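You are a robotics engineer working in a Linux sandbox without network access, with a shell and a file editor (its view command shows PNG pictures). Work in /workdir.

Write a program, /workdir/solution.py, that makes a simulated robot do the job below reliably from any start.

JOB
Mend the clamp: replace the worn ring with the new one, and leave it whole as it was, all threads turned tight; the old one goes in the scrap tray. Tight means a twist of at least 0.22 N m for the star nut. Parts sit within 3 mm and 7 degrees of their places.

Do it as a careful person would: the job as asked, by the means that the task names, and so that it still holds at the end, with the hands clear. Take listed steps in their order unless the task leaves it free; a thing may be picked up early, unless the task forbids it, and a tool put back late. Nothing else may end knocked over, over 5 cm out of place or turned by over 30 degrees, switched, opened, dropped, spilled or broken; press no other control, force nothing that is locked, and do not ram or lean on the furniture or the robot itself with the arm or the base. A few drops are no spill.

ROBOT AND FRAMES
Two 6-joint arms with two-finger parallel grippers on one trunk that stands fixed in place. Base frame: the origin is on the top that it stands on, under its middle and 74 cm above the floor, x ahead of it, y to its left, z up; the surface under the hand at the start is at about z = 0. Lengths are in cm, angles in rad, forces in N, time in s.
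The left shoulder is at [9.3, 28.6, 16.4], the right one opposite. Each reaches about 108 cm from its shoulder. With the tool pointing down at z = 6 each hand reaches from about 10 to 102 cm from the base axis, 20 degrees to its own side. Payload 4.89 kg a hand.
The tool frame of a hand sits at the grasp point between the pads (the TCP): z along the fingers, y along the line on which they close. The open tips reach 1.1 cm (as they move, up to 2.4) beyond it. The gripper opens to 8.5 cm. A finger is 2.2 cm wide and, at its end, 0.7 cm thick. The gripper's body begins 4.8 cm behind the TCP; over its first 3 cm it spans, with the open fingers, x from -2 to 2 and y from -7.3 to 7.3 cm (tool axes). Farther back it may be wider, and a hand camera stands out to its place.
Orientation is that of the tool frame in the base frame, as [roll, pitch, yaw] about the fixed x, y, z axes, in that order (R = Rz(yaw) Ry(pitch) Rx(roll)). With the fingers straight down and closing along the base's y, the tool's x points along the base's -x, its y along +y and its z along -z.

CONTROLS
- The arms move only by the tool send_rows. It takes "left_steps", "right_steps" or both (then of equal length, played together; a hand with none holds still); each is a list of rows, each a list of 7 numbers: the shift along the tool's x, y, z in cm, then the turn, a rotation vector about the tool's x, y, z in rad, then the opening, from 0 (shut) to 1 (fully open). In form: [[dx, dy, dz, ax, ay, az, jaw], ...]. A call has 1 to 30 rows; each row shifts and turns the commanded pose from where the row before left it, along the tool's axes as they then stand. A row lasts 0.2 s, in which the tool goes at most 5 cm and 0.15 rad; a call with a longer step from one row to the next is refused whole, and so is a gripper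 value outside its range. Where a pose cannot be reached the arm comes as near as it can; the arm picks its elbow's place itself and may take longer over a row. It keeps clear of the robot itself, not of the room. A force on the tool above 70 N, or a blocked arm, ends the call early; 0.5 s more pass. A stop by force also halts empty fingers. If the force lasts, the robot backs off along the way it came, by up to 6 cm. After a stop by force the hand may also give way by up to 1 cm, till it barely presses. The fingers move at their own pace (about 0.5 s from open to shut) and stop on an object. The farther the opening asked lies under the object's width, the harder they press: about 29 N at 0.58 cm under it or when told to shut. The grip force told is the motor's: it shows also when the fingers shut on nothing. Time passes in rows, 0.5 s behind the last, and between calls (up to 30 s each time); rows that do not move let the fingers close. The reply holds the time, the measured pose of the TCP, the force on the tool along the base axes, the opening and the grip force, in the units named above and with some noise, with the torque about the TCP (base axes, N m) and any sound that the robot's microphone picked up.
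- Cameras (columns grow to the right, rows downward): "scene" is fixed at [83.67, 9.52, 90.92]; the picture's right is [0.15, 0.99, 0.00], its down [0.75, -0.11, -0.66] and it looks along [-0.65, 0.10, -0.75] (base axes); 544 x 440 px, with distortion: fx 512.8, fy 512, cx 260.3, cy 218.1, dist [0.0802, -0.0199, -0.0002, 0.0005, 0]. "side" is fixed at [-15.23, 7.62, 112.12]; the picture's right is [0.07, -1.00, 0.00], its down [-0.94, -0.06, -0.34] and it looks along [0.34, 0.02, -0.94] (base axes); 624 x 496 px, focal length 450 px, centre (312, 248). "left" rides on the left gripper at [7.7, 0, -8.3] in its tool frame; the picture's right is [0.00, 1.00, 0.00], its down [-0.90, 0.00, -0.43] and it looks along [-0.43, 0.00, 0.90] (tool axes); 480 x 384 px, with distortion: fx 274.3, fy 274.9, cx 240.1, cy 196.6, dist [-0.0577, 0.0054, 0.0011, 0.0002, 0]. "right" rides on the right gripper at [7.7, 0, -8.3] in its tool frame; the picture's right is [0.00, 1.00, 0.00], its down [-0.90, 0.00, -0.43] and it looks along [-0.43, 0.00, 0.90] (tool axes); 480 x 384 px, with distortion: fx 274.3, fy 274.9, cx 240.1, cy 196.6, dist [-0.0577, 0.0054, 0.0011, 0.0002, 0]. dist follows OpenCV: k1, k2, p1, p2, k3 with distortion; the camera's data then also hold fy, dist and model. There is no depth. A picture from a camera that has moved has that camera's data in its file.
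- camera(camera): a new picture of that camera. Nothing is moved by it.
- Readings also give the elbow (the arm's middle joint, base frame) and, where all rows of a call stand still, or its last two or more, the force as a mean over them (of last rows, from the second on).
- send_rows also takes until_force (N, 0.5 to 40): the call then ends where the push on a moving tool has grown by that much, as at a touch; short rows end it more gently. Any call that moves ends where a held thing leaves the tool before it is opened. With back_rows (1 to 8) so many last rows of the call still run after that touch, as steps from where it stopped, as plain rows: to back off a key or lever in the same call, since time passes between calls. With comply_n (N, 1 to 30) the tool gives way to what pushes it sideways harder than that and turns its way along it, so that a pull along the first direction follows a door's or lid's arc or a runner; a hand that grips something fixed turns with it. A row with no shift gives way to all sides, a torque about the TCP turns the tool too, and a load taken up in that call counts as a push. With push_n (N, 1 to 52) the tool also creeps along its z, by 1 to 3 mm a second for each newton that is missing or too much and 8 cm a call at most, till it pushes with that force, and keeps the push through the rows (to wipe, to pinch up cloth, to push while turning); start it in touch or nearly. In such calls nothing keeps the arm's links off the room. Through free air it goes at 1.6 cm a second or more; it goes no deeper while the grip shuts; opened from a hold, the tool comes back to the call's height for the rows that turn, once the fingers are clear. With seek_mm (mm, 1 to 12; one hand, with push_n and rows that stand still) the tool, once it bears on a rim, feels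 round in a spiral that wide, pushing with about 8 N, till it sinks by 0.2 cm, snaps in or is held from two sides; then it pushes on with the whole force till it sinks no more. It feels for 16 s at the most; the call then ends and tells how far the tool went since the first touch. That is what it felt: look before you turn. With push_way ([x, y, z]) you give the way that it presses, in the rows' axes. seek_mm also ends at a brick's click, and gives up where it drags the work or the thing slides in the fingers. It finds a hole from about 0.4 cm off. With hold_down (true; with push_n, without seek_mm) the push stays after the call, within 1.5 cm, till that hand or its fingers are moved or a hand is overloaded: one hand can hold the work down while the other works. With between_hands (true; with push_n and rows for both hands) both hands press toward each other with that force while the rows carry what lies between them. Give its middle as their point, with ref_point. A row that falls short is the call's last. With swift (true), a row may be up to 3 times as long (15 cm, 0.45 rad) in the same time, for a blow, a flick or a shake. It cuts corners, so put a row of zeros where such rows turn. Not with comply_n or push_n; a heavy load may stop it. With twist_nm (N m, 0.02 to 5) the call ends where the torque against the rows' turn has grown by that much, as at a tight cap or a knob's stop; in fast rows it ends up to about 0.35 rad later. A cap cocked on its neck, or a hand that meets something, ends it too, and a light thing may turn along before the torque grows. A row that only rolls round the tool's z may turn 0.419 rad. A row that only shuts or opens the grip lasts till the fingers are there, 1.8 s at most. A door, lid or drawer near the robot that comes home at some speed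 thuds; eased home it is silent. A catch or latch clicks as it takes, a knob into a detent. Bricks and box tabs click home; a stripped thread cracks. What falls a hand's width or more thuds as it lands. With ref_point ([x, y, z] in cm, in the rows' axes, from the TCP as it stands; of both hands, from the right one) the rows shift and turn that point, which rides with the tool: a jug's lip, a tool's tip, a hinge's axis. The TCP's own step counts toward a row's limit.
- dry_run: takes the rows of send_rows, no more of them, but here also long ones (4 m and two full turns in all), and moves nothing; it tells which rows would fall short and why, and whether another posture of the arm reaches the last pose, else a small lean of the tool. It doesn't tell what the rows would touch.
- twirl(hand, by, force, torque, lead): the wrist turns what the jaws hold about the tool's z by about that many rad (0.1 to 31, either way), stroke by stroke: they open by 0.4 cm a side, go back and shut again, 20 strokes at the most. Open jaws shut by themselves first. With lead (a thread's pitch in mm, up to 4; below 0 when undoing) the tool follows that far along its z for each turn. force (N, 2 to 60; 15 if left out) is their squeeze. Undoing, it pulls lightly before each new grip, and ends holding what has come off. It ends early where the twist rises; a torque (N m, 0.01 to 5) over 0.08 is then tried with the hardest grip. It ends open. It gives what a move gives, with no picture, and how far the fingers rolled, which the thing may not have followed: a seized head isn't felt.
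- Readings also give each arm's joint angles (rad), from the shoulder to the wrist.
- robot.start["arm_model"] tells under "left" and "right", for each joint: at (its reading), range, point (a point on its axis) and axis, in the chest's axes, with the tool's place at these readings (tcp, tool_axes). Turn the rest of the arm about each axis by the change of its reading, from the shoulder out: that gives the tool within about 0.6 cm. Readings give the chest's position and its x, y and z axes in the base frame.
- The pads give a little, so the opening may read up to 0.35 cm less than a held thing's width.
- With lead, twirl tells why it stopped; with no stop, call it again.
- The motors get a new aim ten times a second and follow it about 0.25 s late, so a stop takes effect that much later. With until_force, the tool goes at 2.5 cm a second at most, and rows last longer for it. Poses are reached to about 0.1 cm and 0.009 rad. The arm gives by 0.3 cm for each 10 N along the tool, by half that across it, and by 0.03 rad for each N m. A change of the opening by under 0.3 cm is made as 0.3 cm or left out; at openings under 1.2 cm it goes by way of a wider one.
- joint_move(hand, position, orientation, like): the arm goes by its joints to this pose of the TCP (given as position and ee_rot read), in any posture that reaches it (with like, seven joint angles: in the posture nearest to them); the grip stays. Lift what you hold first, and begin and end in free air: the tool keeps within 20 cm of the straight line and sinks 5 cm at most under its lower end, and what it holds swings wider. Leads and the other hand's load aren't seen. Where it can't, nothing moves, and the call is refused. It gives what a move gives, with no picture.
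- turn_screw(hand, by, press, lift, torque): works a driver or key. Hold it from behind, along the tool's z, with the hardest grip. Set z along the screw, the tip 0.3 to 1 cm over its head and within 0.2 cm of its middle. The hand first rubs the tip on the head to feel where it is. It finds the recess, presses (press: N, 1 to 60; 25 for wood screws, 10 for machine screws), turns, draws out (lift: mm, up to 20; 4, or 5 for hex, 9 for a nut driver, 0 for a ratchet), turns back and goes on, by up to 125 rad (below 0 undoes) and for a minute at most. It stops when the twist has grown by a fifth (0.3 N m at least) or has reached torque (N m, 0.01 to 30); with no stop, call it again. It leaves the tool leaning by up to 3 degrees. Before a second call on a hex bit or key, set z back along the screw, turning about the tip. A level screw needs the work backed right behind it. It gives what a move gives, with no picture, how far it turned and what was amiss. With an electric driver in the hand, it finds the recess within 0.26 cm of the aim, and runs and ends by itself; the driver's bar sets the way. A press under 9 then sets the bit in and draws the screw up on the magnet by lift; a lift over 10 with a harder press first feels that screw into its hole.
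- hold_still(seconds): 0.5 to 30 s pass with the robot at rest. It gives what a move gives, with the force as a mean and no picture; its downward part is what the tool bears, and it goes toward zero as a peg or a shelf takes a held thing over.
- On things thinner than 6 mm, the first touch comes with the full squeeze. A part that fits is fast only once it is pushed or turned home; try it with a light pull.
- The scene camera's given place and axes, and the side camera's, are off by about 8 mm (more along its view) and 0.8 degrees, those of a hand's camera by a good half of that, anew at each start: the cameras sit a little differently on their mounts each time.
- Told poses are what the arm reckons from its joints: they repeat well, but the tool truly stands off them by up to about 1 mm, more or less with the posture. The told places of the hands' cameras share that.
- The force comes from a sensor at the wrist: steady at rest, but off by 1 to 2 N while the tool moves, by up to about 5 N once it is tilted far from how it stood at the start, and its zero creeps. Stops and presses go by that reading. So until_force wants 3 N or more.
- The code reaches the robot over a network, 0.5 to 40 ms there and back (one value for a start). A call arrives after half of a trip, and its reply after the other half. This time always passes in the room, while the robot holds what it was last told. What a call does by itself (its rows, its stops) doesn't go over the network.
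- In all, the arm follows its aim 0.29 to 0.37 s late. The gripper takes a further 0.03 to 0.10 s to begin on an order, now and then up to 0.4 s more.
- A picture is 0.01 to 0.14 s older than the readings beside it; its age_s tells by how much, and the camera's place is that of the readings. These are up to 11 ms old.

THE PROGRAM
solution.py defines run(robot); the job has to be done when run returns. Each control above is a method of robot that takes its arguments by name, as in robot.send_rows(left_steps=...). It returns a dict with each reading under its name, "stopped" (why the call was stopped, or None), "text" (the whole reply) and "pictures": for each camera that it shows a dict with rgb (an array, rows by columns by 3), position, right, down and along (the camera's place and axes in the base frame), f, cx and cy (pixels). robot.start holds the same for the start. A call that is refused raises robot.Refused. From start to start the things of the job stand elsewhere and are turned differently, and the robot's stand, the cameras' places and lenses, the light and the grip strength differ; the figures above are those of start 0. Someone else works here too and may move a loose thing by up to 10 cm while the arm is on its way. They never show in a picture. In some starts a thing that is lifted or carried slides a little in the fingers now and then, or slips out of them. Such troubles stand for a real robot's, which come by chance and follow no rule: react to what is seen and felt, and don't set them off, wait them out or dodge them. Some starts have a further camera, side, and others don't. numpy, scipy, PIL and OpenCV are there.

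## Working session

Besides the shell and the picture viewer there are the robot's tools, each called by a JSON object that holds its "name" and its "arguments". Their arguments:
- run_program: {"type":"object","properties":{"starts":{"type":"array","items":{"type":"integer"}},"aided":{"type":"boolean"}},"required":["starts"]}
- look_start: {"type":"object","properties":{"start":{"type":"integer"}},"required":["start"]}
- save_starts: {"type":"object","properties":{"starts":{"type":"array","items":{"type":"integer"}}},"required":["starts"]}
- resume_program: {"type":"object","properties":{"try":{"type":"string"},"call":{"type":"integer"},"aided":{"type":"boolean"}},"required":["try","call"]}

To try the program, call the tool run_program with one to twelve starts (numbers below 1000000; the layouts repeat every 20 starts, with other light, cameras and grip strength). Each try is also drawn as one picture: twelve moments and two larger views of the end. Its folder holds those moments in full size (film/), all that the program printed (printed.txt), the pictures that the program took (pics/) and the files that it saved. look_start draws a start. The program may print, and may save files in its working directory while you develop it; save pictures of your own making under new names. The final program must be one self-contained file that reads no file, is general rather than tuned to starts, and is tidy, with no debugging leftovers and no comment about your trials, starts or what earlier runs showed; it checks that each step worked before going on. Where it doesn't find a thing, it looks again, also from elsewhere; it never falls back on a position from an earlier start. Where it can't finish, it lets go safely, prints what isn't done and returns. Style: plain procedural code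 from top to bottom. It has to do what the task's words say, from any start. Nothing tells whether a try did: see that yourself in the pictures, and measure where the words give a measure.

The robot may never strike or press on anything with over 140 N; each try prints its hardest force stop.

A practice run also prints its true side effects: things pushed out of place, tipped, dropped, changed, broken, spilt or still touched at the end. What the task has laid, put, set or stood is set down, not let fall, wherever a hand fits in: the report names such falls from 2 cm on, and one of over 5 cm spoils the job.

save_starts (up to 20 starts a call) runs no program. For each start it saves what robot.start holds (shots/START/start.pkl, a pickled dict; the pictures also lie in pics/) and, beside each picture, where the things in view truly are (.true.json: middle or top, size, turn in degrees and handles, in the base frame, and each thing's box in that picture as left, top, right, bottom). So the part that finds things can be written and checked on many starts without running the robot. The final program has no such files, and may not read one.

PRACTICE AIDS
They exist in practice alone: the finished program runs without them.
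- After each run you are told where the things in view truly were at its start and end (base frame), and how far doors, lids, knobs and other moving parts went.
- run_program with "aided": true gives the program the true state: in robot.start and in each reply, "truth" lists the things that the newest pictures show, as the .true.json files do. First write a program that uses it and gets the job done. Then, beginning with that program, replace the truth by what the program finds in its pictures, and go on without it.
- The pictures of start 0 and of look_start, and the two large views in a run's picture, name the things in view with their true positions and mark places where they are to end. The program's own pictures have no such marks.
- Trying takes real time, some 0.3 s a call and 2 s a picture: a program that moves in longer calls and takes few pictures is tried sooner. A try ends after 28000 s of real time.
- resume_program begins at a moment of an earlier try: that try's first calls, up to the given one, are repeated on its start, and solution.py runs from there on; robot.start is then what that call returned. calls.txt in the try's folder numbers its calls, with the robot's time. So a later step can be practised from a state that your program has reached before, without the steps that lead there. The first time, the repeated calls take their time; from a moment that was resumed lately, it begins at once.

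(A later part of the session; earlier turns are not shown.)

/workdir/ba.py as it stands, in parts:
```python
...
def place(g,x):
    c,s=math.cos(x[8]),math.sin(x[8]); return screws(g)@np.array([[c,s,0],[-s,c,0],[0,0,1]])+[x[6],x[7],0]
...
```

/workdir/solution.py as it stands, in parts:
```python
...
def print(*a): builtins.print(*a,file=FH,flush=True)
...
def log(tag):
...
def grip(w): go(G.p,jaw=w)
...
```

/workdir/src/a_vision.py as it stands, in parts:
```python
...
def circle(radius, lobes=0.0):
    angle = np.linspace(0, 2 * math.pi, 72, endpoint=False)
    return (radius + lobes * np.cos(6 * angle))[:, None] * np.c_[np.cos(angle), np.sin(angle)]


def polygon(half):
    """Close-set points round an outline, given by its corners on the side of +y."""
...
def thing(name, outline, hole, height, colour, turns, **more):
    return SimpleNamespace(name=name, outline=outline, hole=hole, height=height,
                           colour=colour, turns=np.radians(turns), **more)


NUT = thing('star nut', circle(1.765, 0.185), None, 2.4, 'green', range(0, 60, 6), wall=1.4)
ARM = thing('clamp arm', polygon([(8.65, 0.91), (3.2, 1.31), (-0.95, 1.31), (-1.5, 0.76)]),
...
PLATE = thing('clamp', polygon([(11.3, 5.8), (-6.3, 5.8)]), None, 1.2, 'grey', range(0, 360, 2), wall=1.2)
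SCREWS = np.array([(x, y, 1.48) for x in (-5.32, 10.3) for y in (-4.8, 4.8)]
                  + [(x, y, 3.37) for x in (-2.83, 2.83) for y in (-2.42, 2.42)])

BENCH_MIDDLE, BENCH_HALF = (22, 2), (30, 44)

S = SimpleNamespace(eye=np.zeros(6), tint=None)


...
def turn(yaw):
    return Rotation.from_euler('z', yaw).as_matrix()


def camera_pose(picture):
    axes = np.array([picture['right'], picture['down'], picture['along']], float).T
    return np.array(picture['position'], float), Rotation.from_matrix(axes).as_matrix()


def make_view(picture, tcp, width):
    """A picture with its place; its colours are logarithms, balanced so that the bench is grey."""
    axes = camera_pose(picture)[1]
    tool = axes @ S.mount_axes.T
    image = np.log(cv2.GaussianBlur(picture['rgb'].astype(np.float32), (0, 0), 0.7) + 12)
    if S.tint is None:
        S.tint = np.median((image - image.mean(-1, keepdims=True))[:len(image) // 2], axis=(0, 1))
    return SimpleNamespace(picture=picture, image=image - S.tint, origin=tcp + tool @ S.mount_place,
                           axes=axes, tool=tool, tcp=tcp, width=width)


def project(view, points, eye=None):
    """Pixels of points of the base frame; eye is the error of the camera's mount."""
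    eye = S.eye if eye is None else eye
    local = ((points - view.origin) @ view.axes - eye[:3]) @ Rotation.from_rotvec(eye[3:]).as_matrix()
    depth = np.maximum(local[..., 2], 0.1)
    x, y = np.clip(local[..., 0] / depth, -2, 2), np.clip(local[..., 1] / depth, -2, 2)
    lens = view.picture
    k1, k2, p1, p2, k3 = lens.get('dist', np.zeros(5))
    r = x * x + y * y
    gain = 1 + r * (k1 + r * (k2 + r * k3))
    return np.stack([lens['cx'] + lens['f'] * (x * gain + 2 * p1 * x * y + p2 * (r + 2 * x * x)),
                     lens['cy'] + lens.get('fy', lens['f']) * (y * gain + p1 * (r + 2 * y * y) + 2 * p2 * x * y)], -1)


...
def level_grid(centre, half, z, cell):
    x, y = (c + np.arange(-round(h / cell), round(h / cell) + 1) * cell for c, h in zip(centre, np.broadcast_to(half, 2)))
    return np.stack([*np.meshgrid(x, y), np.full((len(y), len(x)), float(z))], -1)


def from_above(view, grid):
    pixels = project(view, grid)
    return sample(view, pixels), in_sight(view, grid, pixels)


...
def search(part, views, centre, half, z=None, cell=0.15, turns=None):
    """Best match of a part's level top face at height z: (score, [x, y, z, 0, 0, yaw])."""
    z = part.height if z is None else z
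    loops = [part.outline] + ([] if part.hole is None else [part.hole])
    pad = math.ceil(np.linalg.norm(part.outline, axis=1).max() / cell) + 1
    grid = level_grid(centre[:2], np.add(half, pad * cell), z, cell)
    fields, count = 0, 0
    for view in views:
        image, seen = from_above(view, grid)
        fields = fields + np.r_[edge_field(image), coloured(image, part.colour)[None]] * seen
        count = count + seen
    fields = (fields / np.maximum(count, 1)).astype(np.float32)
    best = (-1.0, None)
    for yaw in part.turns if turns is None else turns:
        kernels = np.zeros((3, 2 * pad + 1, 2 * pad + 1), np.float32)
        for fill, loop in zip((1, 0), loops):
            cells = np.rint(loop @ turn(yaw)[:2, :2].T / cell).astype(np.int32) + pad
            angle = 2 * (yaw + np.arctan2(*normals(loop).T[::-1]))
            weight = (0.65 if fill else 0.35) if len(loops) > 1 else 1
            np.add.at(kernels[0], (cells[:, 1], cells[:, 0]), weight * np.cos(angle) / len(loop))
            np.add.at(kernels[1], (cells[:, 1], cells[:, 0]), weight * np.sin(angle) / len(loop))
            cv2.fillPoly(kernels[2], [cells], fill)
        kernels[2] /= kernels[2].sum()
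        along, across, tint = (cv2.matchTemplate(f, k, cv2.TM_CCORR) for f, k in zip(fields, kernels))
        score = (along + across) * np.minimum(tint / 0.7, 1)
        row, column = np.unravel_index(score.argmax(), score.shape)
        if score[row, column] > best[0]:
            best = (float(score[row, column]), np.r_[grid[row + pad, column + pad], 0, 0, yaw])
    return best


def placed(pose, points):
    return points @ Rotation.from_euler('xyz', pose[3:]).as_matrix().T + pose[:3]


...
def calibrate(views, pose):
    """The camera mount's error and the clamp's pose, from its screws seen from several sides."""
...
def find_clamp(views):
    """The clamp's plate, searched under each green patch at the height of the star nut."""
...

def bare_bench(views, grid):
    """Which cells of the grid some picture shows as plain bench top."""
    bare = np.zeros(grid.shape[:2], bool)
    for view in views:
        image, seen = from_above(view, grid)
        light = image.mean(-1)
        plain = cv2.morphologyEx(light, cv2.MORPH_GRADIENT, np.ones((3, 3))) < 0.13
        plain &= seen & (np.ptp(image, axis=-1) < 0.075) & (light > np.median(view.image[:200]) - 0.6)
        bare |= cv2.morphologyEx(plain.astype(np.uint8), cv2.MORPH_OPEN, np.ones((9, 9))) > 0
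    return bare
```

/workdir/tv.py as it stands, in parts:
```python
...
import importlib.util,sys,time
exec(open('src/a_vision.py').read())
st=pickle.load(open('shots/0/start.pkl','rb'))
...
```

```bash
cd /workdir && python3 - <<'E'
s=open('src/a_vision.py').read()
old=s[s.index("NUT = thing('star nut'"):s.index("SCREWS = ")]
new='''# seat: the height of its top on the clamp. grip: where the TCP holds it, ahead of and over its frame.
# width, opening: of the jaws on it and round it. step: the turn between two like grips.
NUT = thing('star nut', circle(1.765, 0.185), None, 2.4, 'green', range(0, 60, 6), wall=1.4,
            seat=14.6, grip=(0, 0.5), width=3.7, opening=5.8, step=math.pi / 3)
ARM = thing('clamp arm', polygon([(8.65, 0.91), (3.2, 1.31), (-0.95, 1.31), (-1.5, 0.76)]),
            polygon([(0.72, 0.72), (-0.72, 0.72)]), 1.8, 'grey', range(0, 360, 3), wall=1.8,
            seat=12.2, grip=(2.5, 0.75), width=2.6, opening=5.0, step=2 * math.pi)
GUARD = thing('chip guard', circle(2.6), circle(1.13), 1.9, 'grey', [0], wall=1.9,
              seat=8.9, grip=(0, 0.5), width=5.2, opening=7.3, step=math.pi / 8)
WORN = thing('worn ring', circle(1.77), circle(1.055), 1.4, 'brown', [0], wall=1.32,
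             seat=8.4, grip=(0, 1.35), width=3.6, opening=6.0, step=math.pi / 8)
NEW = thing('new ring', circle(1.77), circle(1.055), 1.4, 'blue', [0], wall=1.32,
            seat=8.4, grip=(0, 1.35), width=3.6, opening=6.0, step=math.pi / 8)
TRAY = thing('scrap tray', polygon([(6.5, 4.3), (5.8, 5), (-5.8, 5), (-6.5, 4.3)]), None,
             3.0, 'red', range(0, 180, 3), wall=3.0, grip=(0, 0.15), opening=4.7, step=math.pi / 2)
PLATE = thing('clamp', polygon([(11.3, 5.8), (-6.3, 5.8)]), None, 1.2, 'grey', range(0, 360, 2), wall=1.2)
'''
s=s.replace(old,new)
s=s.replace("colour=colour, turns=np.radians(turns), **more)","colour=colour, turns=np.radians(turns), pose=None, **more)")
s=s.replace('''BENCH_MIDDLE, BENCH_HALF = (22, 2), (30, 44)

S = SimpleNamespace(eye=np.zeros(6), tint=None)
''','''STUD_TOP = 13.0

BENCH_MIDDLE, BENCH_HALF, MAP_CELL = (22, 2), (30, 44), 0.25
TRAVEL, OVERVIEW = 18.0, 36.0           # heights of the TCP: over the clamp, over everything

S = SimpleNamespace(eye=np.zeros(6), tint=None, room=None, held=None, heard='', taken=[])
''')
old=s[s.index("    image = np.log(cv2.GaussianBlur"):s.index("def project(")]
new='''    image = np.log(cv2.GaussianBlur(picture['rgb'].astype(np.float32), (0, 0), 0.7) + 12)
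    view = SimpleNamespace(picture=picture, image=image, origin=tcp + tool @ S.mount_place,
                           axes=axes, tool=tool, tcp=tcp, width=width)
    if S.tint is None:
        bench, seen = from_above(view, level_grid(BENCH_MIDDLE, (16, 36), 0, 0.5))
        S.tint = np.median(bench[seen] - bench[seen].mean(-1, keepdims=True), axis=0)
    view.image = image - S.tint
    return view


'''
s=s.replace(old,new)
s=s.replace('''    """Best match of a part's level top face at height z: (score, [x, y, z, 0, 0, yaw])."""
    z = part.height if z is None else z
''','''    """Best match of a part's level top face at height z, or lying on the bench: (score, [x, y, z, 0, 0, yaw])."""
    lying = z is None
    z = part.height if lying else z
''')
s=s.replace('''    best = (-1.0, None)
    for yaw in part.turns''','''    trust = np.where(room(grid[pad:-pad, pad:-pad]) > 0, 1, 0.7) if lying and S.room is not None else 1
    best = (-1.0, None)
    for yaw in part.turns''')
s=s.replace("score = (along + across) * np.minimum(tint / 0.7, 1)","score = (along + across) * np.minimum(tint / 0.7, 1) * trust")
old=s[s.index("def bare_bench"):]
new='''def map_bench(views):
    """How far each place on the bench is from what no picture shows as bare and is no known thing."""
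    grid = level_grid(BENCH_MIDDLE, BENCH_HALF, 0, MAP_CELL)
    free = np.zeros(grid.shape[:2], bool)
    for view in views:
        image, seen = from_above(view, grid)
        light = image.mean(-1)
        plain = seen & (cv2.morphologyEx(light, cv2.MORPH_GRADIENT, np.ones((3, 3))) < 0.13)
        plain &= (np.ptp(image, axis=-1) < 0.075) | ((image + S.tint).max(-1) > math.log(262))
        plain &= light > np.median(light[seen]) - 0.6
        count, patch, sizes, _ = cv2.connectedComponentsWithStats(
            cv2.morphologyEx(plain.astype(np.uint8), cv2.MORPH_OPEN, np.ones((9, 9))))
        free |= (patch > 0) & (sizes[patch, cv2.CC_STAT_AREA] * MAP_CELL ** 2 > 150)
    for known in (PLATE, TRAY, NEW):
        free |= box_distance(grid, *box(known)) < 2
    blocked = cv2.morphologyEx((~free).astype(np.uint8), cv2.MORPH_OPEN, np.ones((7, 7)))
    return cv2.distanceTransform(1 - blocked, cv2.DIST_L2, 5) * MAP_CELL


def room(points):
    cells = np.rint((points[..., :2] - BENCH_MIDDLE + BENCH_HALF) / MAP_CELL).astype(int)
    cells = np.clip(cells, 0, np.array(S.room.shape[::-1]) - 1)
    return S.room[cells[..., 1], cells[..., 0]]


def box(part):
    return part.pose, np.r_[part.outline.min(0), -99], np.r_[part.outline.max(0), 0]


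def box_distance(points, pose, low, high):
    local = (points - pose[:3]) @ turn(pose[5])
    return np.linalg.norm(np.maximum(np.maximum(low - local, local - high), 0), axis=-1)


def clearance(points, but):
    """The least distance of a set of points from all that stands on the bench, one thing apart."""
    boxes = [box(part) for part in (PLATE, TRAY, NUT, ARM, GUARD, WORN, NEW)
             if part is not but and part.pose is not None]
    boxes += S.taken + [(PLATE.pose, (-3.5, -3.5, -99), (8.7, 3.5, NUT.seat - PLATE.height))]
    return np.min([room(points)] + [box_distance(points, *each) for each in boxes], axis=(0, -1))
'''
s=s.replace(old,new)
open('src/a_vision.py','w').write(s)
E
cat > src/b_motion.py <<'E'


# ---------------------------------------------------------------- moving the left hand
# An aim is [x, y, z, yaw, tilt]: the TCP, the tool's turn about the upright and its lean.

class Trouble(Exception):
    """A step did not work."""


def pointing(yaw, tilt):
    return turn(yaw) @ np.diag([-1.0, 1.0, -1.0]) @ Rotation.from_euler('y', tilt).as_matrix()


def nearest(angle, to, step=2 * math.pi):
    return angle + step * round((to - angle) / step)


def mid_yaw(place):
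    """The tool's yaw that has the wrist in the middle of its range at this place."""
    x, y = place[:2] - S.pivot
    return math.atan2(y, x) + math.asin(min(S.offset / math.hypot(x, y), 1))


def note(reply):
    """Keep the readings of a reply; gives why the call stopped, if it did."""
    S.reply, S.tcp, S.width = reply, np.array(reply['left_position'], float), reply['left_width']
    S.heard += str(reply.get('heard', ''))
    return reply['stopped'] or ''


def resume():
    """After a stop, the rows go on from the measured pose."""
    S.axes = Rotation.from_euler('xyz', S.reply['left_ee_rot']).as_matrix()
    yaw = nearest(math.atan2(-S.axes[0, 1], S.axes[1, 1]), -S.reply['left_joint angles'][0])
    S.aim = np.r_[S.tcp, yaw, round(math.asin(S.axes[2, 0]), 1)]


def rows_through(aims, step, swing):
    rows, start, axes = [], S.aim, S.axes
    for aim in aims:
        way = aim - start
        count = math.ceil(max(np.linalg.norm(way[:3]) / step, np.abs(way[3:]).sum() / swing, 0.5))
        for point in np.linspace(start, aim, count + 1)[1:]:
            turned = pointing(*point[3:])
            row = np.r_[axes.T @ way[:3] / count, Rotation.from_matrix(axes.T @ turned).as_rotvec(), S.jaw / 8.5]
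            rows.append(row.tolist())
            axes = turned
        start = aim
    return rows


def send(aim, step, **stops):
    """Command an aim, whether the hand can get there or not; gives why it stopped, if it did."""
    rows = rows_through([aim], step, 0.12)
    S.aim, S.axes = aim, pointing(*aim[3:])
    for first in range(0, len(rows), 30):
        stopped = note(S.robot.send_rows(left_steps=rows[first:first + 30], **stops))
        if stopped:
            note(S.robot.hold_still(seconds=0.5))
            resume()
            break
    if S.held and S.width < S.held.width - 0.7:
        part, S.held = S.held, None
        raise Trouble(f'the {part.name} slipped out of the fingers')
    return stopped


def go(aim, step=3.0, **stops):
    """Move to an aim. With until_force it may end at a touch, and then gives True."""
    for _ in range(3):
        stopped = send(aim, step, **stops)
        if 'as much as was asked' in stopped:
            return True
        if stopped and 'left the tool' not in stopped:
            raise Trouble('the hand met something')
        if not stopped and np.linalg.norm(S.tcp - aim[:3]) < 0.3:
            return False
        resume()
    raise Trouble('the hand cannot get to where it has to')


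def at_height(aim, z):
    """The aim drawn back, or pushed on, along the fingers to a height."""
    along = pointing(*aim[3:])[:, 2]
    return aim + np.r_[along * (z - aim[2]) / along[2], 0, 0]


def route(aim):
    """Up, across and down to over an aim; the crossing is higher where something tall is near it."""
    start, end = at_height(S.aim, max(S.aim[2], TRAVEL)), at_height(aim, max(aim[2], TRAVEL))
    if S.room is not None:
        gaps = room(np.linspace(start, end, 40))
        if gaps.min() >= min(gaps[0], gaps[-1], 8) - 2:
            return [start, end]
    return [start] + [np.r_[each[:2], max(each[2], OVERVIEW), each[3:]] for each in (start, end)] + [end]


def travel(aim):
    for stage in route(aim):
        if np.abs(stage - S.aim).max() > 0.02:
            go(stage)


def within_reach(aim):
    rows = rows_through(route(aim) + [at_height(aim, aim[2] - 0.5)], 15, 1.0)
    return 'every row is in reach' in S.robot.dry_run(left_steps=rows)['text']


def rise(step=3.0):
    go(at_height(S.aim, max(S.aim[2], TRAVEL)), step)


def set_jaws(opening):
    if opening != S.jaw:
        S.jaw = opening
        send(S.aim, 1)


def shut_on(part):
    set_jaws(0)
    part.pose = None
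    if abs(S.width - part.width) > 0.35:
        raise Trouble(f'the fingers did not close on the {part.name}')
    S.held = part


def release(opening):
    S.held = None
    set_jaws(opening)


def feel_down(z):
    """Lower the hand slowly till it touches; tells whether it did."""
    return go(at_height(S.aim, z), step=0.3, until_force=4)


def clear_right_hand():
    """The right hand is not needed; held high and ahead, its arm is out of the left one's way."""
    axes = Rotation.from_euler('xyz', S.reply['right_ee_rot']).as_matrix()
    way = axes.T @ (np.array([54, -14, 52]) - S.reply['right_position'])
    count = math.ceil(np.linalg.norm(way) / 3 + 1)
    note(S.robot.send_rows(right_steps=[[*(way / count).tolist(), 0, 0, 0, 1]] * count))


# ---------------------------------------------------------------- looking for things

def look():
    return make_view(S.robot.camera(camera='left')['pictures']['left'], S.tcp, S.width)


def look_round(second_round):
    """Pictures of the whole bench from above; the second round takes them from other places."""
    places = [(30, 27, -1.57), (16, 10, -1.57), (26, -8, -1.57)]
    if second_round:
        places = [(34, 20, 0), (34, -2, 0), (34, -22, 0), (18, -14, -2.6), (20, 14, -2.6), (24, 26, -1.2)]
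    views = []
    for x, y, yaw in places:
        travel(np.array([x, y, OVERVIEW, yaw, 0]))
        views.append(look())
    return views


def over_clamp(z=TRAVEL):
    return np.r_[PLATE.pose[:2], z, nearest(PLATE.pose[5], mid_yaw(PLATE.pose)), 0]


def survey():
    """Find the clamp, the tray, the new ring and the free bench, and learn how the camera sits."""
    travel(np.array([30, 27, OVERVIEW, -1.57, 0]))
    clear_right_hand()
    views = []
    for second_round in (False, True):
        views += look_round(second_round)
        PLATE.pose = find_clamp(views)
        if PLATE.pose is None:
            continue
        close = []
        for z, yaw in ((26, 2.3), (19, 2.3), (19, 1.2), (19, 0), (19, -1.2), (19, -2.3)):
            go(np.r_[PLATE.pose[:2], z + 2 * second_round, mid_yaw(PLATE.pose) + yaw, 0] if close else
               np.r_[PLATE.pose[:2], OVERVIEW, mid_yaw(PLATE.pose) + yaw, 0])
            close.append(look())
        found = calibrate(close, PLATE.pose)
        if found is None:
            continue
        S.eye, PLATE.pose = found
        views += close
        tray_score, TRAY.pose = search(TRAY, views, BENCH_MIDDLE, BENCH_HALF, cell=0.3)
        ring_score, NEW.pose = search(NEW, views, BENCH_MIDDLE, BENCH_HALF, cell=0.2)
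        if min(tray_score, ring_score) > 0.55:
            S.room = map_bench(views)
            for part in (NUT, ARM, GUARD, WORN):
                part.pose = np.r_[PLATE.pose[:2], part.seat, 0, 0, PLATE.pose[5]]
            return
    raise Trouble('the clamp, the tray and the new ring were not all found')


def seen_on_clamp(part):
    """The part's pose if a picture from above shows it on the clamp's rod, else None."""
    travel(over_clamp())
    view = look()
    turns = PLATE.pose[5] + np.radians(range(-48, 49, 4)) if part is ARM else None
    score, pose = max((search(part, [view], PLATE.pose, 0.3, z=z, cell=0.1, turns=turns)
                       for z in np.arange(part.seat, STUD_TOP + part.height + 0.6, 0.5)), key=lambda found: found[0])
    if score < (0.56 if part is GUARD else 0.33):
        return None
    return refine(part, [view], np.r_[PLATE.pose[:2], pose[2:]], [0.03, 0.03, 0.5, 0.02, 0.02, 0.05])[1]


def seen_lying(part, near):
    """The part's pose if a new picture shows it lying at a place or not far from it, else None."""
    view = look()
    for half, cell in ((2, 0.15), (14, 0.2)):
        score, pose = search(part, [view], near, half, cell=cell)
        if score > 0.52:
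            share, pose = refine(part, [view], pose, [0.5, 0.5, 0, 0, 0, 0.1])
            if share > 0.35:
                return pose
    return None


def hunt(part):
    """Search the whole bench for a part that is not where it was."""
    views = []
    for second_round in (False, True):
        views += look_round(second_round)
        score, pose = search(part, views, BENCH_MIDDLE, BENCH_HALF, cell=0.2)
        if score > 0.5:
            return pose
    raise Trouble(f'the {part.name} is not to be seen')


def locate(part):
    if part.pose is None:
        part.pose = seen_on_clamp(part)
    if part.pose is None:
        part.pose = hunt(part)


def on_clamp(part):
    return part.pose[2] > part.seat - 1


def in_tray(part):
    if part.pose is None:
        return False
    return (np.abs((part.pose - TRAY.pose)[:3] @ turn(TRAY.pose[5]))[:2] < TRAY.outline.max(0) - 1).all()


def held_offset(part):
    """From the TCP to the held part's frame, as the camera sees it: a part may have slid in the fingers."""
    view = look()
    usual = S.tcp + turn(S.aim[3]) @ [-part.grip[0], 0, -part.grip[1]]
    fits = []
    for slid in (0, 0.35, 0.7):
        pose = np.r_[usual - [0, 0, slid], 0, 0, S.aim[3]]
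        fits.append(refine(part, [view], pose, [0.1, 0.1, 0.3, 0.04, 0.04, 0.2 if part is NUT else 0.02]))
    share, pose = max(fits, key=lambda found: found[0])
    return (pose[:3] if share > 0.4 else usual) - S.tcp


# ---------------------------------------------------------------- taking and putting

def grip_aim(part, pose, yaw, tilt):
    ahead, over = part.grip
    pad = placed(pose, np.array([ahead, 0, over - 1.7 + 0.5 * tilt]))
    return np.r_[pad - 1.7 * pointing(yaw, tilt)[:, 2], yaw, tilt]


def hand_points(aim, opening):
    """Points on the outside of the fingers, the gripper, its camera and the wrist."""
    corners = [(1.1, opening / 2 + 0.8, 2.3), (1.4, opening / 2 + 2.5, -1.5), (2, 7.3, -4.5),
               (4, 4, -9), (5, 5, -15), (5, 5, -22)]
    points = [(i * x, j * y, z) for x, y, z in corners for i in (-1, 1) for j in (-1, 1)]
    points += [(x, y, -6) for x in (6, 10) for y in (-3, 3)]
    return aim[:3] + np.array(points) @ pointing(*aim[3:]).T


def best_aim(part):
    """The aim at a lying thing that leaves most room round the hand and that the arm can reach."""
    middle, options = mid_yaw(part.pose), []
    for tilt, spread in ((0, 2.9), (0.3, 1.1), (0.6, 1.1)):
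        for yaw in part.pose[5] + part.step * np.arange(-40, 41):
            if abs(yaw - middle) < spread:
                aim = grip_aim(part, part.pose, yaw, tilt)
                gap = clearance(hand_points(aim, part.opening), part)
                options.append((min(gap, 2) - 3 * tilt - 0.05 * abs(yaw - over_clamp()[3]), aim))
    for _, aim in sorted(options, key=lambda option: -option[0]):
        if within_reach(aim):
            return aim
    raise Trouble(f'the {part.name} is out of reach')


def approach(part, stages):
    """Lower the hand on a lying thing by stages, with a look at each: it may have been moved.

    A stage is a height over the final aim and how far off the thing may be seen from there."""
    for attempt in range(6):
        if part.pose is None or attempt == 3:
            part.pose = hunt(part)
        aim = best_aim(part)
        travel(aim)
        if not S.held:
            set_jaws(part.opening)
        for over, allowed in stages:
            touched = go(at_height(aim, min(aim[2] + over, TRAVEL)), **({} if over else dict(step=1, until_force=5)))
            expected, part.pose = part.pose, seen_lying(part, part.pose)
            if touched or part.pose is None or np.linalg.norm((part.pose - expected)[:2]) > allowed:
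                break
            aim = grip_aim(part, part.pose, nearest(part.pose[5], aim[3], part.step), aim[4])
        else:
            go(at_height(aim, S.aim[2]), step=1)
            return aim
        rise()
    raise Trouble(f'the hand did not get to the {part.name}')


def set_down(aim, opening):
    """Lower the held part till it bears, and let go if that is at the height of the aim."""
    go(at_height(aim, aim[2] + 4))
    landed = feel_down(aim[2] - 0.9) and S.tcp[2] < aim[2] + 1.1
    if landed:
        release(opening)
    go(at_height(aim, aim[2] + 6))
    return landed


def free_spot(part):
    """The pose near the clamp, and the aim, to set the held part down with room all round."""
    yaw = over_clamp()[3]
    level = np.r_[0, 0, part.height, 0, 0, yaw]
    aim = grip_aim(part, level, yaw, S.aim[4])
    spots = level_grid(PLATE.pose[:2], 26, 0, 1.0).reshape(-1, 1, 3)
    foot = np.c_[part.outline[::4], np.full(len(part.outline[::4]), -part.height)]
    gap = np.minimum.reduce([clearance(spots + hand_points(aim, part.opening), part) - 2,
                             clearance(spots + placed(level, foot), part) - 4,
                             np.linalg.norm(spots[:, 0, :2] - S.pivot, axis=1) - 29])
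    cost = np.linalg.norm(spots[:, 0, :2] - PLATE.pose[:2], axis=1) - 10 * np.minimum(gap, 0)
    for spot in spots[np.argsort(cost)[:40], 0]:
        if within_reach(aim + np.r_[spot, 0, 0]):
            return level + np.r_[spot, 0, 0, 0], aim + np.r_[spot, 0, 0]
    raise Trouble(f'there is no free place for the {part.name}')


def park(part):
    for _ in range(3):
        pose, aim = free_spot(part)
        travel(aim)
        if set_down(aim, part.opening):
            part.pose = seen_lying(part, pose)
            rise()
            return
        S.taken.append((pose, *box(part)[1:]))
    raise Trouble(f'the {part.name} could not be set down')


def pick_up(part):
    """Take a part off the bench, upright. One that only a leaning hand reaches is set down once more."""
    for _ in range(2):
        aim = approach(part, ((16, 2), (5, 0.8), (0, 0.3)))
        shut_on(part)
        rise(step=2)
        if not aim[4]:
            return
        park(part)
    raise Trouble(f'the {part.name} cannot be taken upright')


def twirl(by, **more):
    stopped = note(S.robot.twirl(hand='left', by=by, force=20, lead=math.copysign(1.25, by), **more))
    resume()
    S.jaw = 0 if 'still held' in stopped else S.width
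    return stopped


def centre_on_stud():
    go(np.r_[PLATE.pose[:2], S.aim[2:4], 0], step=0.5)


def unscrew():
    for _ in range(8):
        if 'still held' in twirl(-21):
            S.held, NUT.pose = NUT, None
            return
        centre_on_stud()
    raise Trouble('the star nut does not come off')


def lift_off(part):
    """Take a part off the clamp's rod."""
    above = over_clamp()
    yaw = nearest(part.pose[5], above[3]) if part is ARM else above[3]
    top = part.pose[2] if part.pose[2] > part.seat + 0.4 else part.seat
    aim = grip_aim(part, np.r_[above[:2], top, 0, 0, yaw], yaw, 0)
    travel(aim)
    set_jaws(part.opening)
    if go(aim, step=1, until_force=5):
        raise Trouble(f'the fingers met something over the {part.name}')
    if part is NUT:
        unscrew()
    else:
        shut_on(part)
    go(at_height(S.aim, S.aim[2] + 1.2), step=0.1)
    rise(step=0.7)


def fetch(part):
    locate(part)
    if on_clamp(part):
        lift_off(part)
    else:
        pick_up(part)


def slide_on(part):
    """Lower the held part over the rod till it sits, feeling for the way where it catches."""
    above = over_clamp()
    travel(grip_aim(part, np.r_[above[:2], part.seat, 0, 0, above[3]], above[3], 0))
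    offset = held_offset(part)
    if -offset[2] > part.grip[1] + 0.65:
        raise Trouble(f'the {part.name} hangs too low in the fingers')
    go(np.r_[above[:2] - offset[:2], STUD_TOP + part.height - offset[2] + 0.9, above[3:]], step=1)
    home = (STUD_TOP + part.height if part is NUT else part.seat) - offset[2]
    if not feel_down(home - 0.7):
        raise Trouble(f'the {part.name} found nothing to sit on')
    for count in range(4):
        if S.tcp[2] < home + 0.5 and (count or part is not NUT):
            return
        note(S.robot.send_rows(left_steps=[[0] * 7], push_n=8, seek_mm=4))
        resume()
    raise Trouble(f'the {part.name} does not go down the rod')


def snap_guard():
    """Press on both sides of the guard's top with the fingertips till it clicks."""
    for depth in (0.9, 1.1, 1.3):
        if 'snap' in S.heard:
            break
        set_jaws(2.8)
        go(over_clamp(GUARD.seat + 4))
        if not feel_down(GUARD.seat + 1.5):
            raise Trouble('the chip guard is not under the fingers')
        send(at_height(S.aim, S.aim[2] - depth), 0.15)
        send(over_clamp(GUARD.seat + 4), 0.5)
    if 'snap' not in S.heard:
        raise Trouble('the chip guard does not click')


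def tighten():
    """Turn the nut down till the twist is reached twice running."""
    S.held, reached = None, 0
    for _ in range(10):
        reached = reached + 1 if 'torque asked for' in twirl(15, torque=0.3) else 0
        if reached == 2:
            return
        centre_on_stud()
    raise Trouble('the star nut does not get tight')


# ---------------------------------------------------------------- the job

def take_off(part):
    locate(part)
    if on_clamp(part):
        lift_off(part)
        park(part)


def scrap(part):
    locate(part)
    if in_tray(part):
        return
    fetch(part)
    aim = approach(TRAY, ((15, 2), (6, 0.6)))
    if not set_down(aim, TRAY.opening):
        raise Trouble(f'the {part.name} did not get to the floor of the tray')
    part.pose = seen_lying(part, aim)
    rise()
    if not in_tray(part):
        raise Trouble(f'the {part.name} is not seen in the tray')


def fit(part):
    fetch(part)
    S.heard = ''
    slide_on(part)
    if part is NUT:
        tighten()
    release(part.opening)
    if part is GUARD:
        go(over_clamp(GUARD.seat + 4), step=1)
        snap_guard()
        set_jaws(part.opening)
    rise(step=1)
    part.pose = seen_on_clamp(part)
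    if part.pose is None or part.pose[2] > part.seat + 0.35:
        raise Trouble(f'the {part.name} is not seen in its seat')


def free_the_hand():
    """After a mishap: put down what is still held, open the fingers and lift them clear."""
    note(S.robot.hold_still(seconds=1))
    resume()
    if S.held:
        rise(step=0.7)
        park(S.held)
    else:
        set_jaws(min(max(S.width + 1.5, 4), 8.5))
        rise(step=1)


def persist(step, *parts):
    """Do a step; after a mishap free the hand, look where the part is now and try again."""
    for tries_left in range(5, -1, -1):
        try:
            if tries_left < 5:
                free_the_hand()
                for part in parts:
                    part.pose = part.pose if part.pose is not None and not on_clamp(part) else None
            return step(*parts)
        except (Trouble, S.robot.Refused) as trouble:
            if not tries_left:
                raise
            print(f'Trying again: {trouble}')


def withdraw():
    """Leave with an empty hand. A part that finds no free place is let go where it first bears."""
    try:
        free_the_hand()
    except (Trouble, S.robot.Refused):
        if S.held and feel_down(2):
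            release(S.held.opening)
    send(at_height(S.aim, OVERVIEW), 2)


def run(robot):
    S.robot, S.jaw = robot, 8.5
    note(robot.start)
    resume()
    lens, lens_axes = camera_pose(robot.start['pictures']['left'])
    S.mount_place, S.mount_axes = S.axes.T @ (lens - S.tcp), S.axes.T @ lens_axes
    joints = np.array(robot.start['arm_model']['left']['point'])[:, :2] + robot.start['chest position'][:2]
    S.pivot, S.offset = joints[0], np.linalg.norm(joints[1] - joints[0])

    steps = [('find the things', survey),
             ('unscrew the star nut', take_off, NUT),
             ('take off the clamp arm', take_off, ARM),
             ('take off the chip guard', take_off, GUARD),
             ('put the worn ring in the scrap tray', scrap, WORN),
             ('fit the new ring', fit, NEW),
             ('press the chip guard on', fit, GUARD),
             ('fit the clamp arm', fit, ARM),
             ('screw the star nut tight', fit, NUT)]
    try:
        while steps:
            persist(*steps[0][1:])
            steps.pop(0)
        print('The clamp is mended.')
    except (Trouble, robot.Refused) as trouble:
        print(f'Stopped: {trouble}. Not done: {", ".join(step[0] for step in steps)}.')
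    try:
        withdraw()
    except (Trouble, robot.Refused) as trouble:
        print(f'The hand could not be drawn clear: {trouble}.')
E
cat > src/z_debug.py <<'E'


# ---- development wrapper
import pickle, traceback, time, sys
np.set_printoptions(precision=2, suppress=True, linewidth=200)
_FH = open('log.txt', 'w')
def _log(*a): print(*a, file=_FH, flush=True)
class _Proxy:
    def __init__(s, r): s.r = r; s.start = r.start; s.Refused = r.Refused; s.seen = {}; s.pics = []; s.prev = None
    def __getattr__(s, name):
        def call(**kw):
            r = getattr(s.r, name)(**kw)
            f = sys._getframe(1); st = []
            while f and f.f_code.co_name != 'persist' and len(st) < 7: st.append(f.f_code.co_name); f = f.f_back
            st = '>'.join(x for x in st[::-1] if x not in ('send', 'go'))
            for t in r.get('truth', []): s.seen[t['name']] = t
            if name == 'camera':
                s.pics.append(dict(name=st.replace('>', '_'), pic=r['pictures']['left'], truth=r.get('truth', []), read={k: v for k, v in S.reply.items() if k not in ('pictures', 'arm_model', 'truth')}))
                _log('  PIC', len(s.pics) - 1, st)
            elif name == 'dry_run':
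                if 'every row is in reach' not in r['text']: _log('  dry', r['text'][:150].replace('\n', ' '))
            else:
                ex = r['text'].split('chest axes')[1].split('\n', 1); h = ''
                t = S.held and next((t for t in r.get('truth', []) if t['name'] == S.held.name), None)
                if t:
                    R = Rotation.from_euler('xyz', r['left_ee_rot']).as_matrix(); h = f"IN {R.T @ (np.array(t['centre']) - r['left_position'])} tilt {t['tilt']}"
                _log(st, r['clock'], r['left_position'], 'F', r['left_force'], 'w', r['left_width'], h, '|', ex[1].replace('\n', ' / ')[:130] if len(ex) > 1 else '')
            return r
        return call
def _truth(part):
    t = S.robot.seen.get(part.name)
    if not t: return None
    y = math.radians(t['yaw']); c = np.array(t['centre'], float)
    if part is ARM: return np.r_[c + [-3.56 * math.cos(y), -3.56 * math.sin(y), 0.3], t['yaw'], t['tilt']]
    return np.r_[c + [0, 0, part.height / 2], t['yaw'], t['tilt']]
def _trace(name):
    f = globals()[name]
    def g(*a, **k):
        t0 = time.process_time(); r = f(*a, **k); p = a[0] if a and hasattr(a[0], 'outline') else None
        _log('  =', name, p.name if p else '', r, 'true', _truth(p) if p else '', 'cpu %.1f' % (time.process_time() - t0)); return r
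    globals()[name] = g
for _n in ('find_clamp', 'calibrate', 'seen_on_clamp', 'seen_lying', 'hunt', 'held_offset', 'best_aim', 'free_spot'): _trace(_n)
_search, _refine = search, refine
def search(part, *a, **k):
    r = _search(part, *a, **k)
    if sys._getframe(1).f_code.co_name in ('seen_lying', 'hunt', 'survey'): _log('    search', part.name, '%.2f' % r[0], r[1])
    return r
def refine(part, *a, **k):
    r = _refine(part, *a, **k); _log('    refine %.2f' % r[0], r[1][:3], np.degrees(r[1][3:])); return r
_run = run
def run(robot):
    p = _Proxy(robot)
    try: _run(p)
    except Exception: print(traceback.format_exc()[-600:])
    finally:
        pickle.dump(p.pics, open('log.pkl', 'wb'))
        if S.room is not None: cv2.imwrite('room.png', (np.minimum(S.room, 10) * 20 + 50 * (S.room > 0)).astype(np.uint8)[::-1])
E
cat > build.sh <<'E'
#!/bin/sh
cd /workdir
if [ "$1" = final ]; then cat src/a_vision.py src/b_motion.py > solution.py; else cat src/a_vision.py src/b_motion.py src/z_debug.py > solution.py; fi
python3 -m py_compile solution.py && wc -l solution.py
E
chmod +x build.sh; ./build.sh; grep -h -o "stopped in row.*" runs/016_*/log.txt | sed 's/row [0-9]*/row N/' | sort | uniq -c;  grep -h -o "stopped.*" runs/0{0,1}*/printed.txt | sed 's/row [0-9]*/row N/' | cut -c1-200 | sort | uniq -c
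```

```text
946 solution.py
     21 stopped in row N (left hand): it sank and bears again, or is held from two sides; the comm
     35 stopped in row N (left hand): the force on the tool changed by as much as was asked; the 
     76 stopped in row N (left hand): the force on the tool changed by as much as was asked; the c
      4 stopped in row N (l
      6 stopped in row N (le
      7 stopped in row N (left hand): it sank and bears again, or is held from two sides; the comm
      9 stopped in row N (left hand): it sank and bears again, or is held from two sides; the commanded pose is now the measured one
      5 stopped in row N (left hand): the force on the tool changed
      6 stopped in row N (left hand): the force on the tool changed 
     12 stopped in row N (left hand): the force on the tool changed by as much as was asked; the 
     25 stopped in row N (left hand): the force on the tool changed by as much as was asked; the c
      1 stopped in row N (left hand): the force on the tool changed by as much as was asked; the commanded 
      2 stopped in row N (left hand): the force on the tool changed by as much as was asked; the commanded p
      1 stopped in row N (left hand): the force on the tool changed by as much as was asked; the commanded pose now lies on the row's line, as far along as the tool got
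      1 stopped in row N (left hand): the force on the tool changed by as much as was asked; the commanded pose now lies on the row's line, as far along as the tool got [] {'stopped in row 11 (left hand)': "t
      1 stopped in row N (left hand): the force on the tool changed by as much as was asked; the commanded pose now lies on the row's line, as far along as the tool got [] {'stopped in row 12 (left hand)': "t
      1 stopped in row N (left hand): the held thing left the tool; the commanded pose is now the measured o
      1 stopped in row N (left hand): the held thing left the tool; the commanded pose is now the measured one
      1 stopped', 'text', 'clock', 'left_position', 'left_ee_rot', 'left_force', 'left_torque', 'left_width', 'left_grip_force', 'left_joint angles', 'left_elbow', 'right_position', 'right_ee_rot', 'right_for
      1 stopped', 'text', 'taken', 'truth', 'pictures'])
      2 stopped': None, 'text': "left hand would fall short: row N (row 8: the arm would meet the robot's body; short by 2.4 cm and 0.0 rad; no clear posture reaches the last pose from here; it does with the 
      3 stopped': None, 'text': 'every row Nis in reach', 'every row is in reach': ''}
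      1 stopped': None, 'text': 'left hand would fall short: row N, 4, 5, 6, 7, 8, 9, 10 (row 3: joint 6 at its end (1 is at the shoulder); short by 2.6 cm and 0.384 rad; no clear posture reaches the last pos
      1 stopped': None, 'text': 'left hand would fall short: row N, 5, 6, 7, 8, 9, 10 (row 4: joint 6 at its end (1 is at the shoulder); short by 3.7 cm and 0.576 rad; another posture of the arm reaches the l
      4 stopped: it has come off its thread and is still hel
      1 stopped: it has come off its thread and is still held
      1 stopped: the jaws are shut, and hold nothing
      1 stopped: the twist at the wrist rose to the torque asked for
```

```bash
cd /workdir && python3 - <<'E'
s=open('src/b_motion.py').read()
old=s[s.index("        close = []\n"):s.index("        found = calibrate(close")]
s=s.replace(old,"        close = look_round_clamp(21 if second_round else 19)\n")
s=s.replace('''def survey():''','''def look_round_clamp(z):
    aims = [np.r_[PLATE.pose[:2], z + higher, mid_yaw(PLATE.pose) + yaw, 0]
            for higher, yaw in ((7, -0.8), (0, -2.2), (0, -1.1), (0, 0), (0, 1.1), (0, 2.2))]
    travel(aims[0])
    views = []
    for aim in aims:
        go(aim)
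        views.append(look())
    return views


def survey():''')
open('src/b_motion.py','w').write(s)
E
./build.sh
```

```text
953 solution.py
```

{"name": "run_program", "arguments": {"starts": [40,44,52], "aided": true}}

```text
start 40: the program ran to its end; ended at 643 s after 199 calls; force stops 0; side effects: none; picture: runs/017_start40/film.png
truly, at the start (base frame, cm): new ring middle [3.7, 14.0, 0.7], turned -11.0 degrees; clamp arm middle [22.5, 4.4, 11.9], turned -90.0 degrees; chip guard middle [22.5, 8.0, 8.0], turned -90.0 degrees; star nut middle [22.5, 8.0, 13.4], turned -90.0 degrees; swing scrap top [21.5, -16.0, 0.4], turned -90.0 degrees; leaflet middle [47.1, 13.9, 13.3], turned -85.0 degrees; leaflet middle [85.1, 7.0, 13.3], turned 90.0 degrees
truly, at the end (base frame, cm): new ring middle [22.5, 8.0, 7.7], turned 34.0 degrees; clamp arm middle [22.4, 4.5, 11.9], turned -91.0 degrees; chip guard middle [22.5, 8.0, 8.0], turned -110.0 degrees; star nut middle [22.5, 8.0, 13.4], turned 91.0 degrees; worn ring middle [21.5, -15.7, 1.1], turned -80.0 degrees; swing scrap top [21.5, -16.0, 0.4], turned -90.0 degrees; leaflet middle [47.1, 13.9, 13.3], turned -85.0 degrees; scrap tray middle [21.5, -16.0, 1.5], turned -90.0 degrees
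The clamp is mended.

start 44: the program ran to its end; ended at 704 s after 221 calls; force stops 0; side effects: none; picture: runs/017_start44/film.png
truly, at the start (base frame, cm): new ring middle [21.9, 21.1, 0.7], turned 135.0 degrees; clamp arm middle [27.5, -0.6, 11.9], turned -90.0 degrees; chip guard middle [27.5, 3.0, 8.0], turned -90.0 degrees; star nut middle [27.5, 3.0, 13.4], turned -90.0 degrees; swing scrap top [26.5, -21.0, 0.4], turned -90.0 degrees; leaflet middle [54.0, 1.7, 13.3], turned -75.0 degrees
truly, at the end (base frame, cm): new ring middle [27.5, 3.0, 7.7], turned 112.0 degrees; clamp arm middle [27.5, -0.6, 11.9], turned -90.0 degrees; chip guard middle [27.5, 3.0, 8.0], turned -88.0 degrees; star nut middle [27.5, 3.0, 13.4], turned 23.0 degrees; worn ring middle [26.4, -20.9, 1.1], turned -90.0 degrees; swing scrap top [26.5, -21.0, 0.4], turned -90.0 degrees; leaflet middle [54.0, 1.7, 13.3], turned -75.0 degrees; scrap tray middle [26.5, -21.0, 1.5], turned -90.0 degrees
Trying again: the chip guard slipped out of the fingers
The clamp is mended.

start 52: the program ran to its end; ended at 669 s after 219 calls; force stops 0; side effects: none; picture: runs/017_start52/film.png
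truly, at the start (base frame, cm): new ring middle [35.5, 31.8, 0.7], turned -170.0 degrees; clamp arm middle [27.5, -0.6, 11.9], turned -90.0 degrees; chip guard middle [27.5, 3.0, 8.0], turned -90.0 degrees; star nut middle [27.5, 3.0, 13.4], turned -90.0 degrees; swing scrap top [26.5, -21.0, 0.4], turned -90.0 degrees; leaflet middle [59.3, 7.8, 13.3], turned -89.0 degrees
truly, at the end (base frame, cm): new ring middle [27.5, 3.0, 7.7], turned 145.0 degrees; clamp arm middle [27.5, -0.5, 11.9], turned -90.0 degrees; chip guard middle [27.5, 3.0, 8.0], turned -16.0 degrees; star nut middle [27.5, 3.0, 13.4], turned 97.0 degrees; worn ring middle [26.5, -20.8, 1.1], turned -90.0 degrees; swing scrap top [26.5, -21.0, 0.4], turned -90.0 degrees; leaflet middle [59.3, 7.8, 13.3], turned -89.0 degrees; scrap tray middle [26.5, -21.0, 1.5], turned -90.0 degrees
Trying again: the chip guard slipped out of the fingers
The clamp is mended.
```

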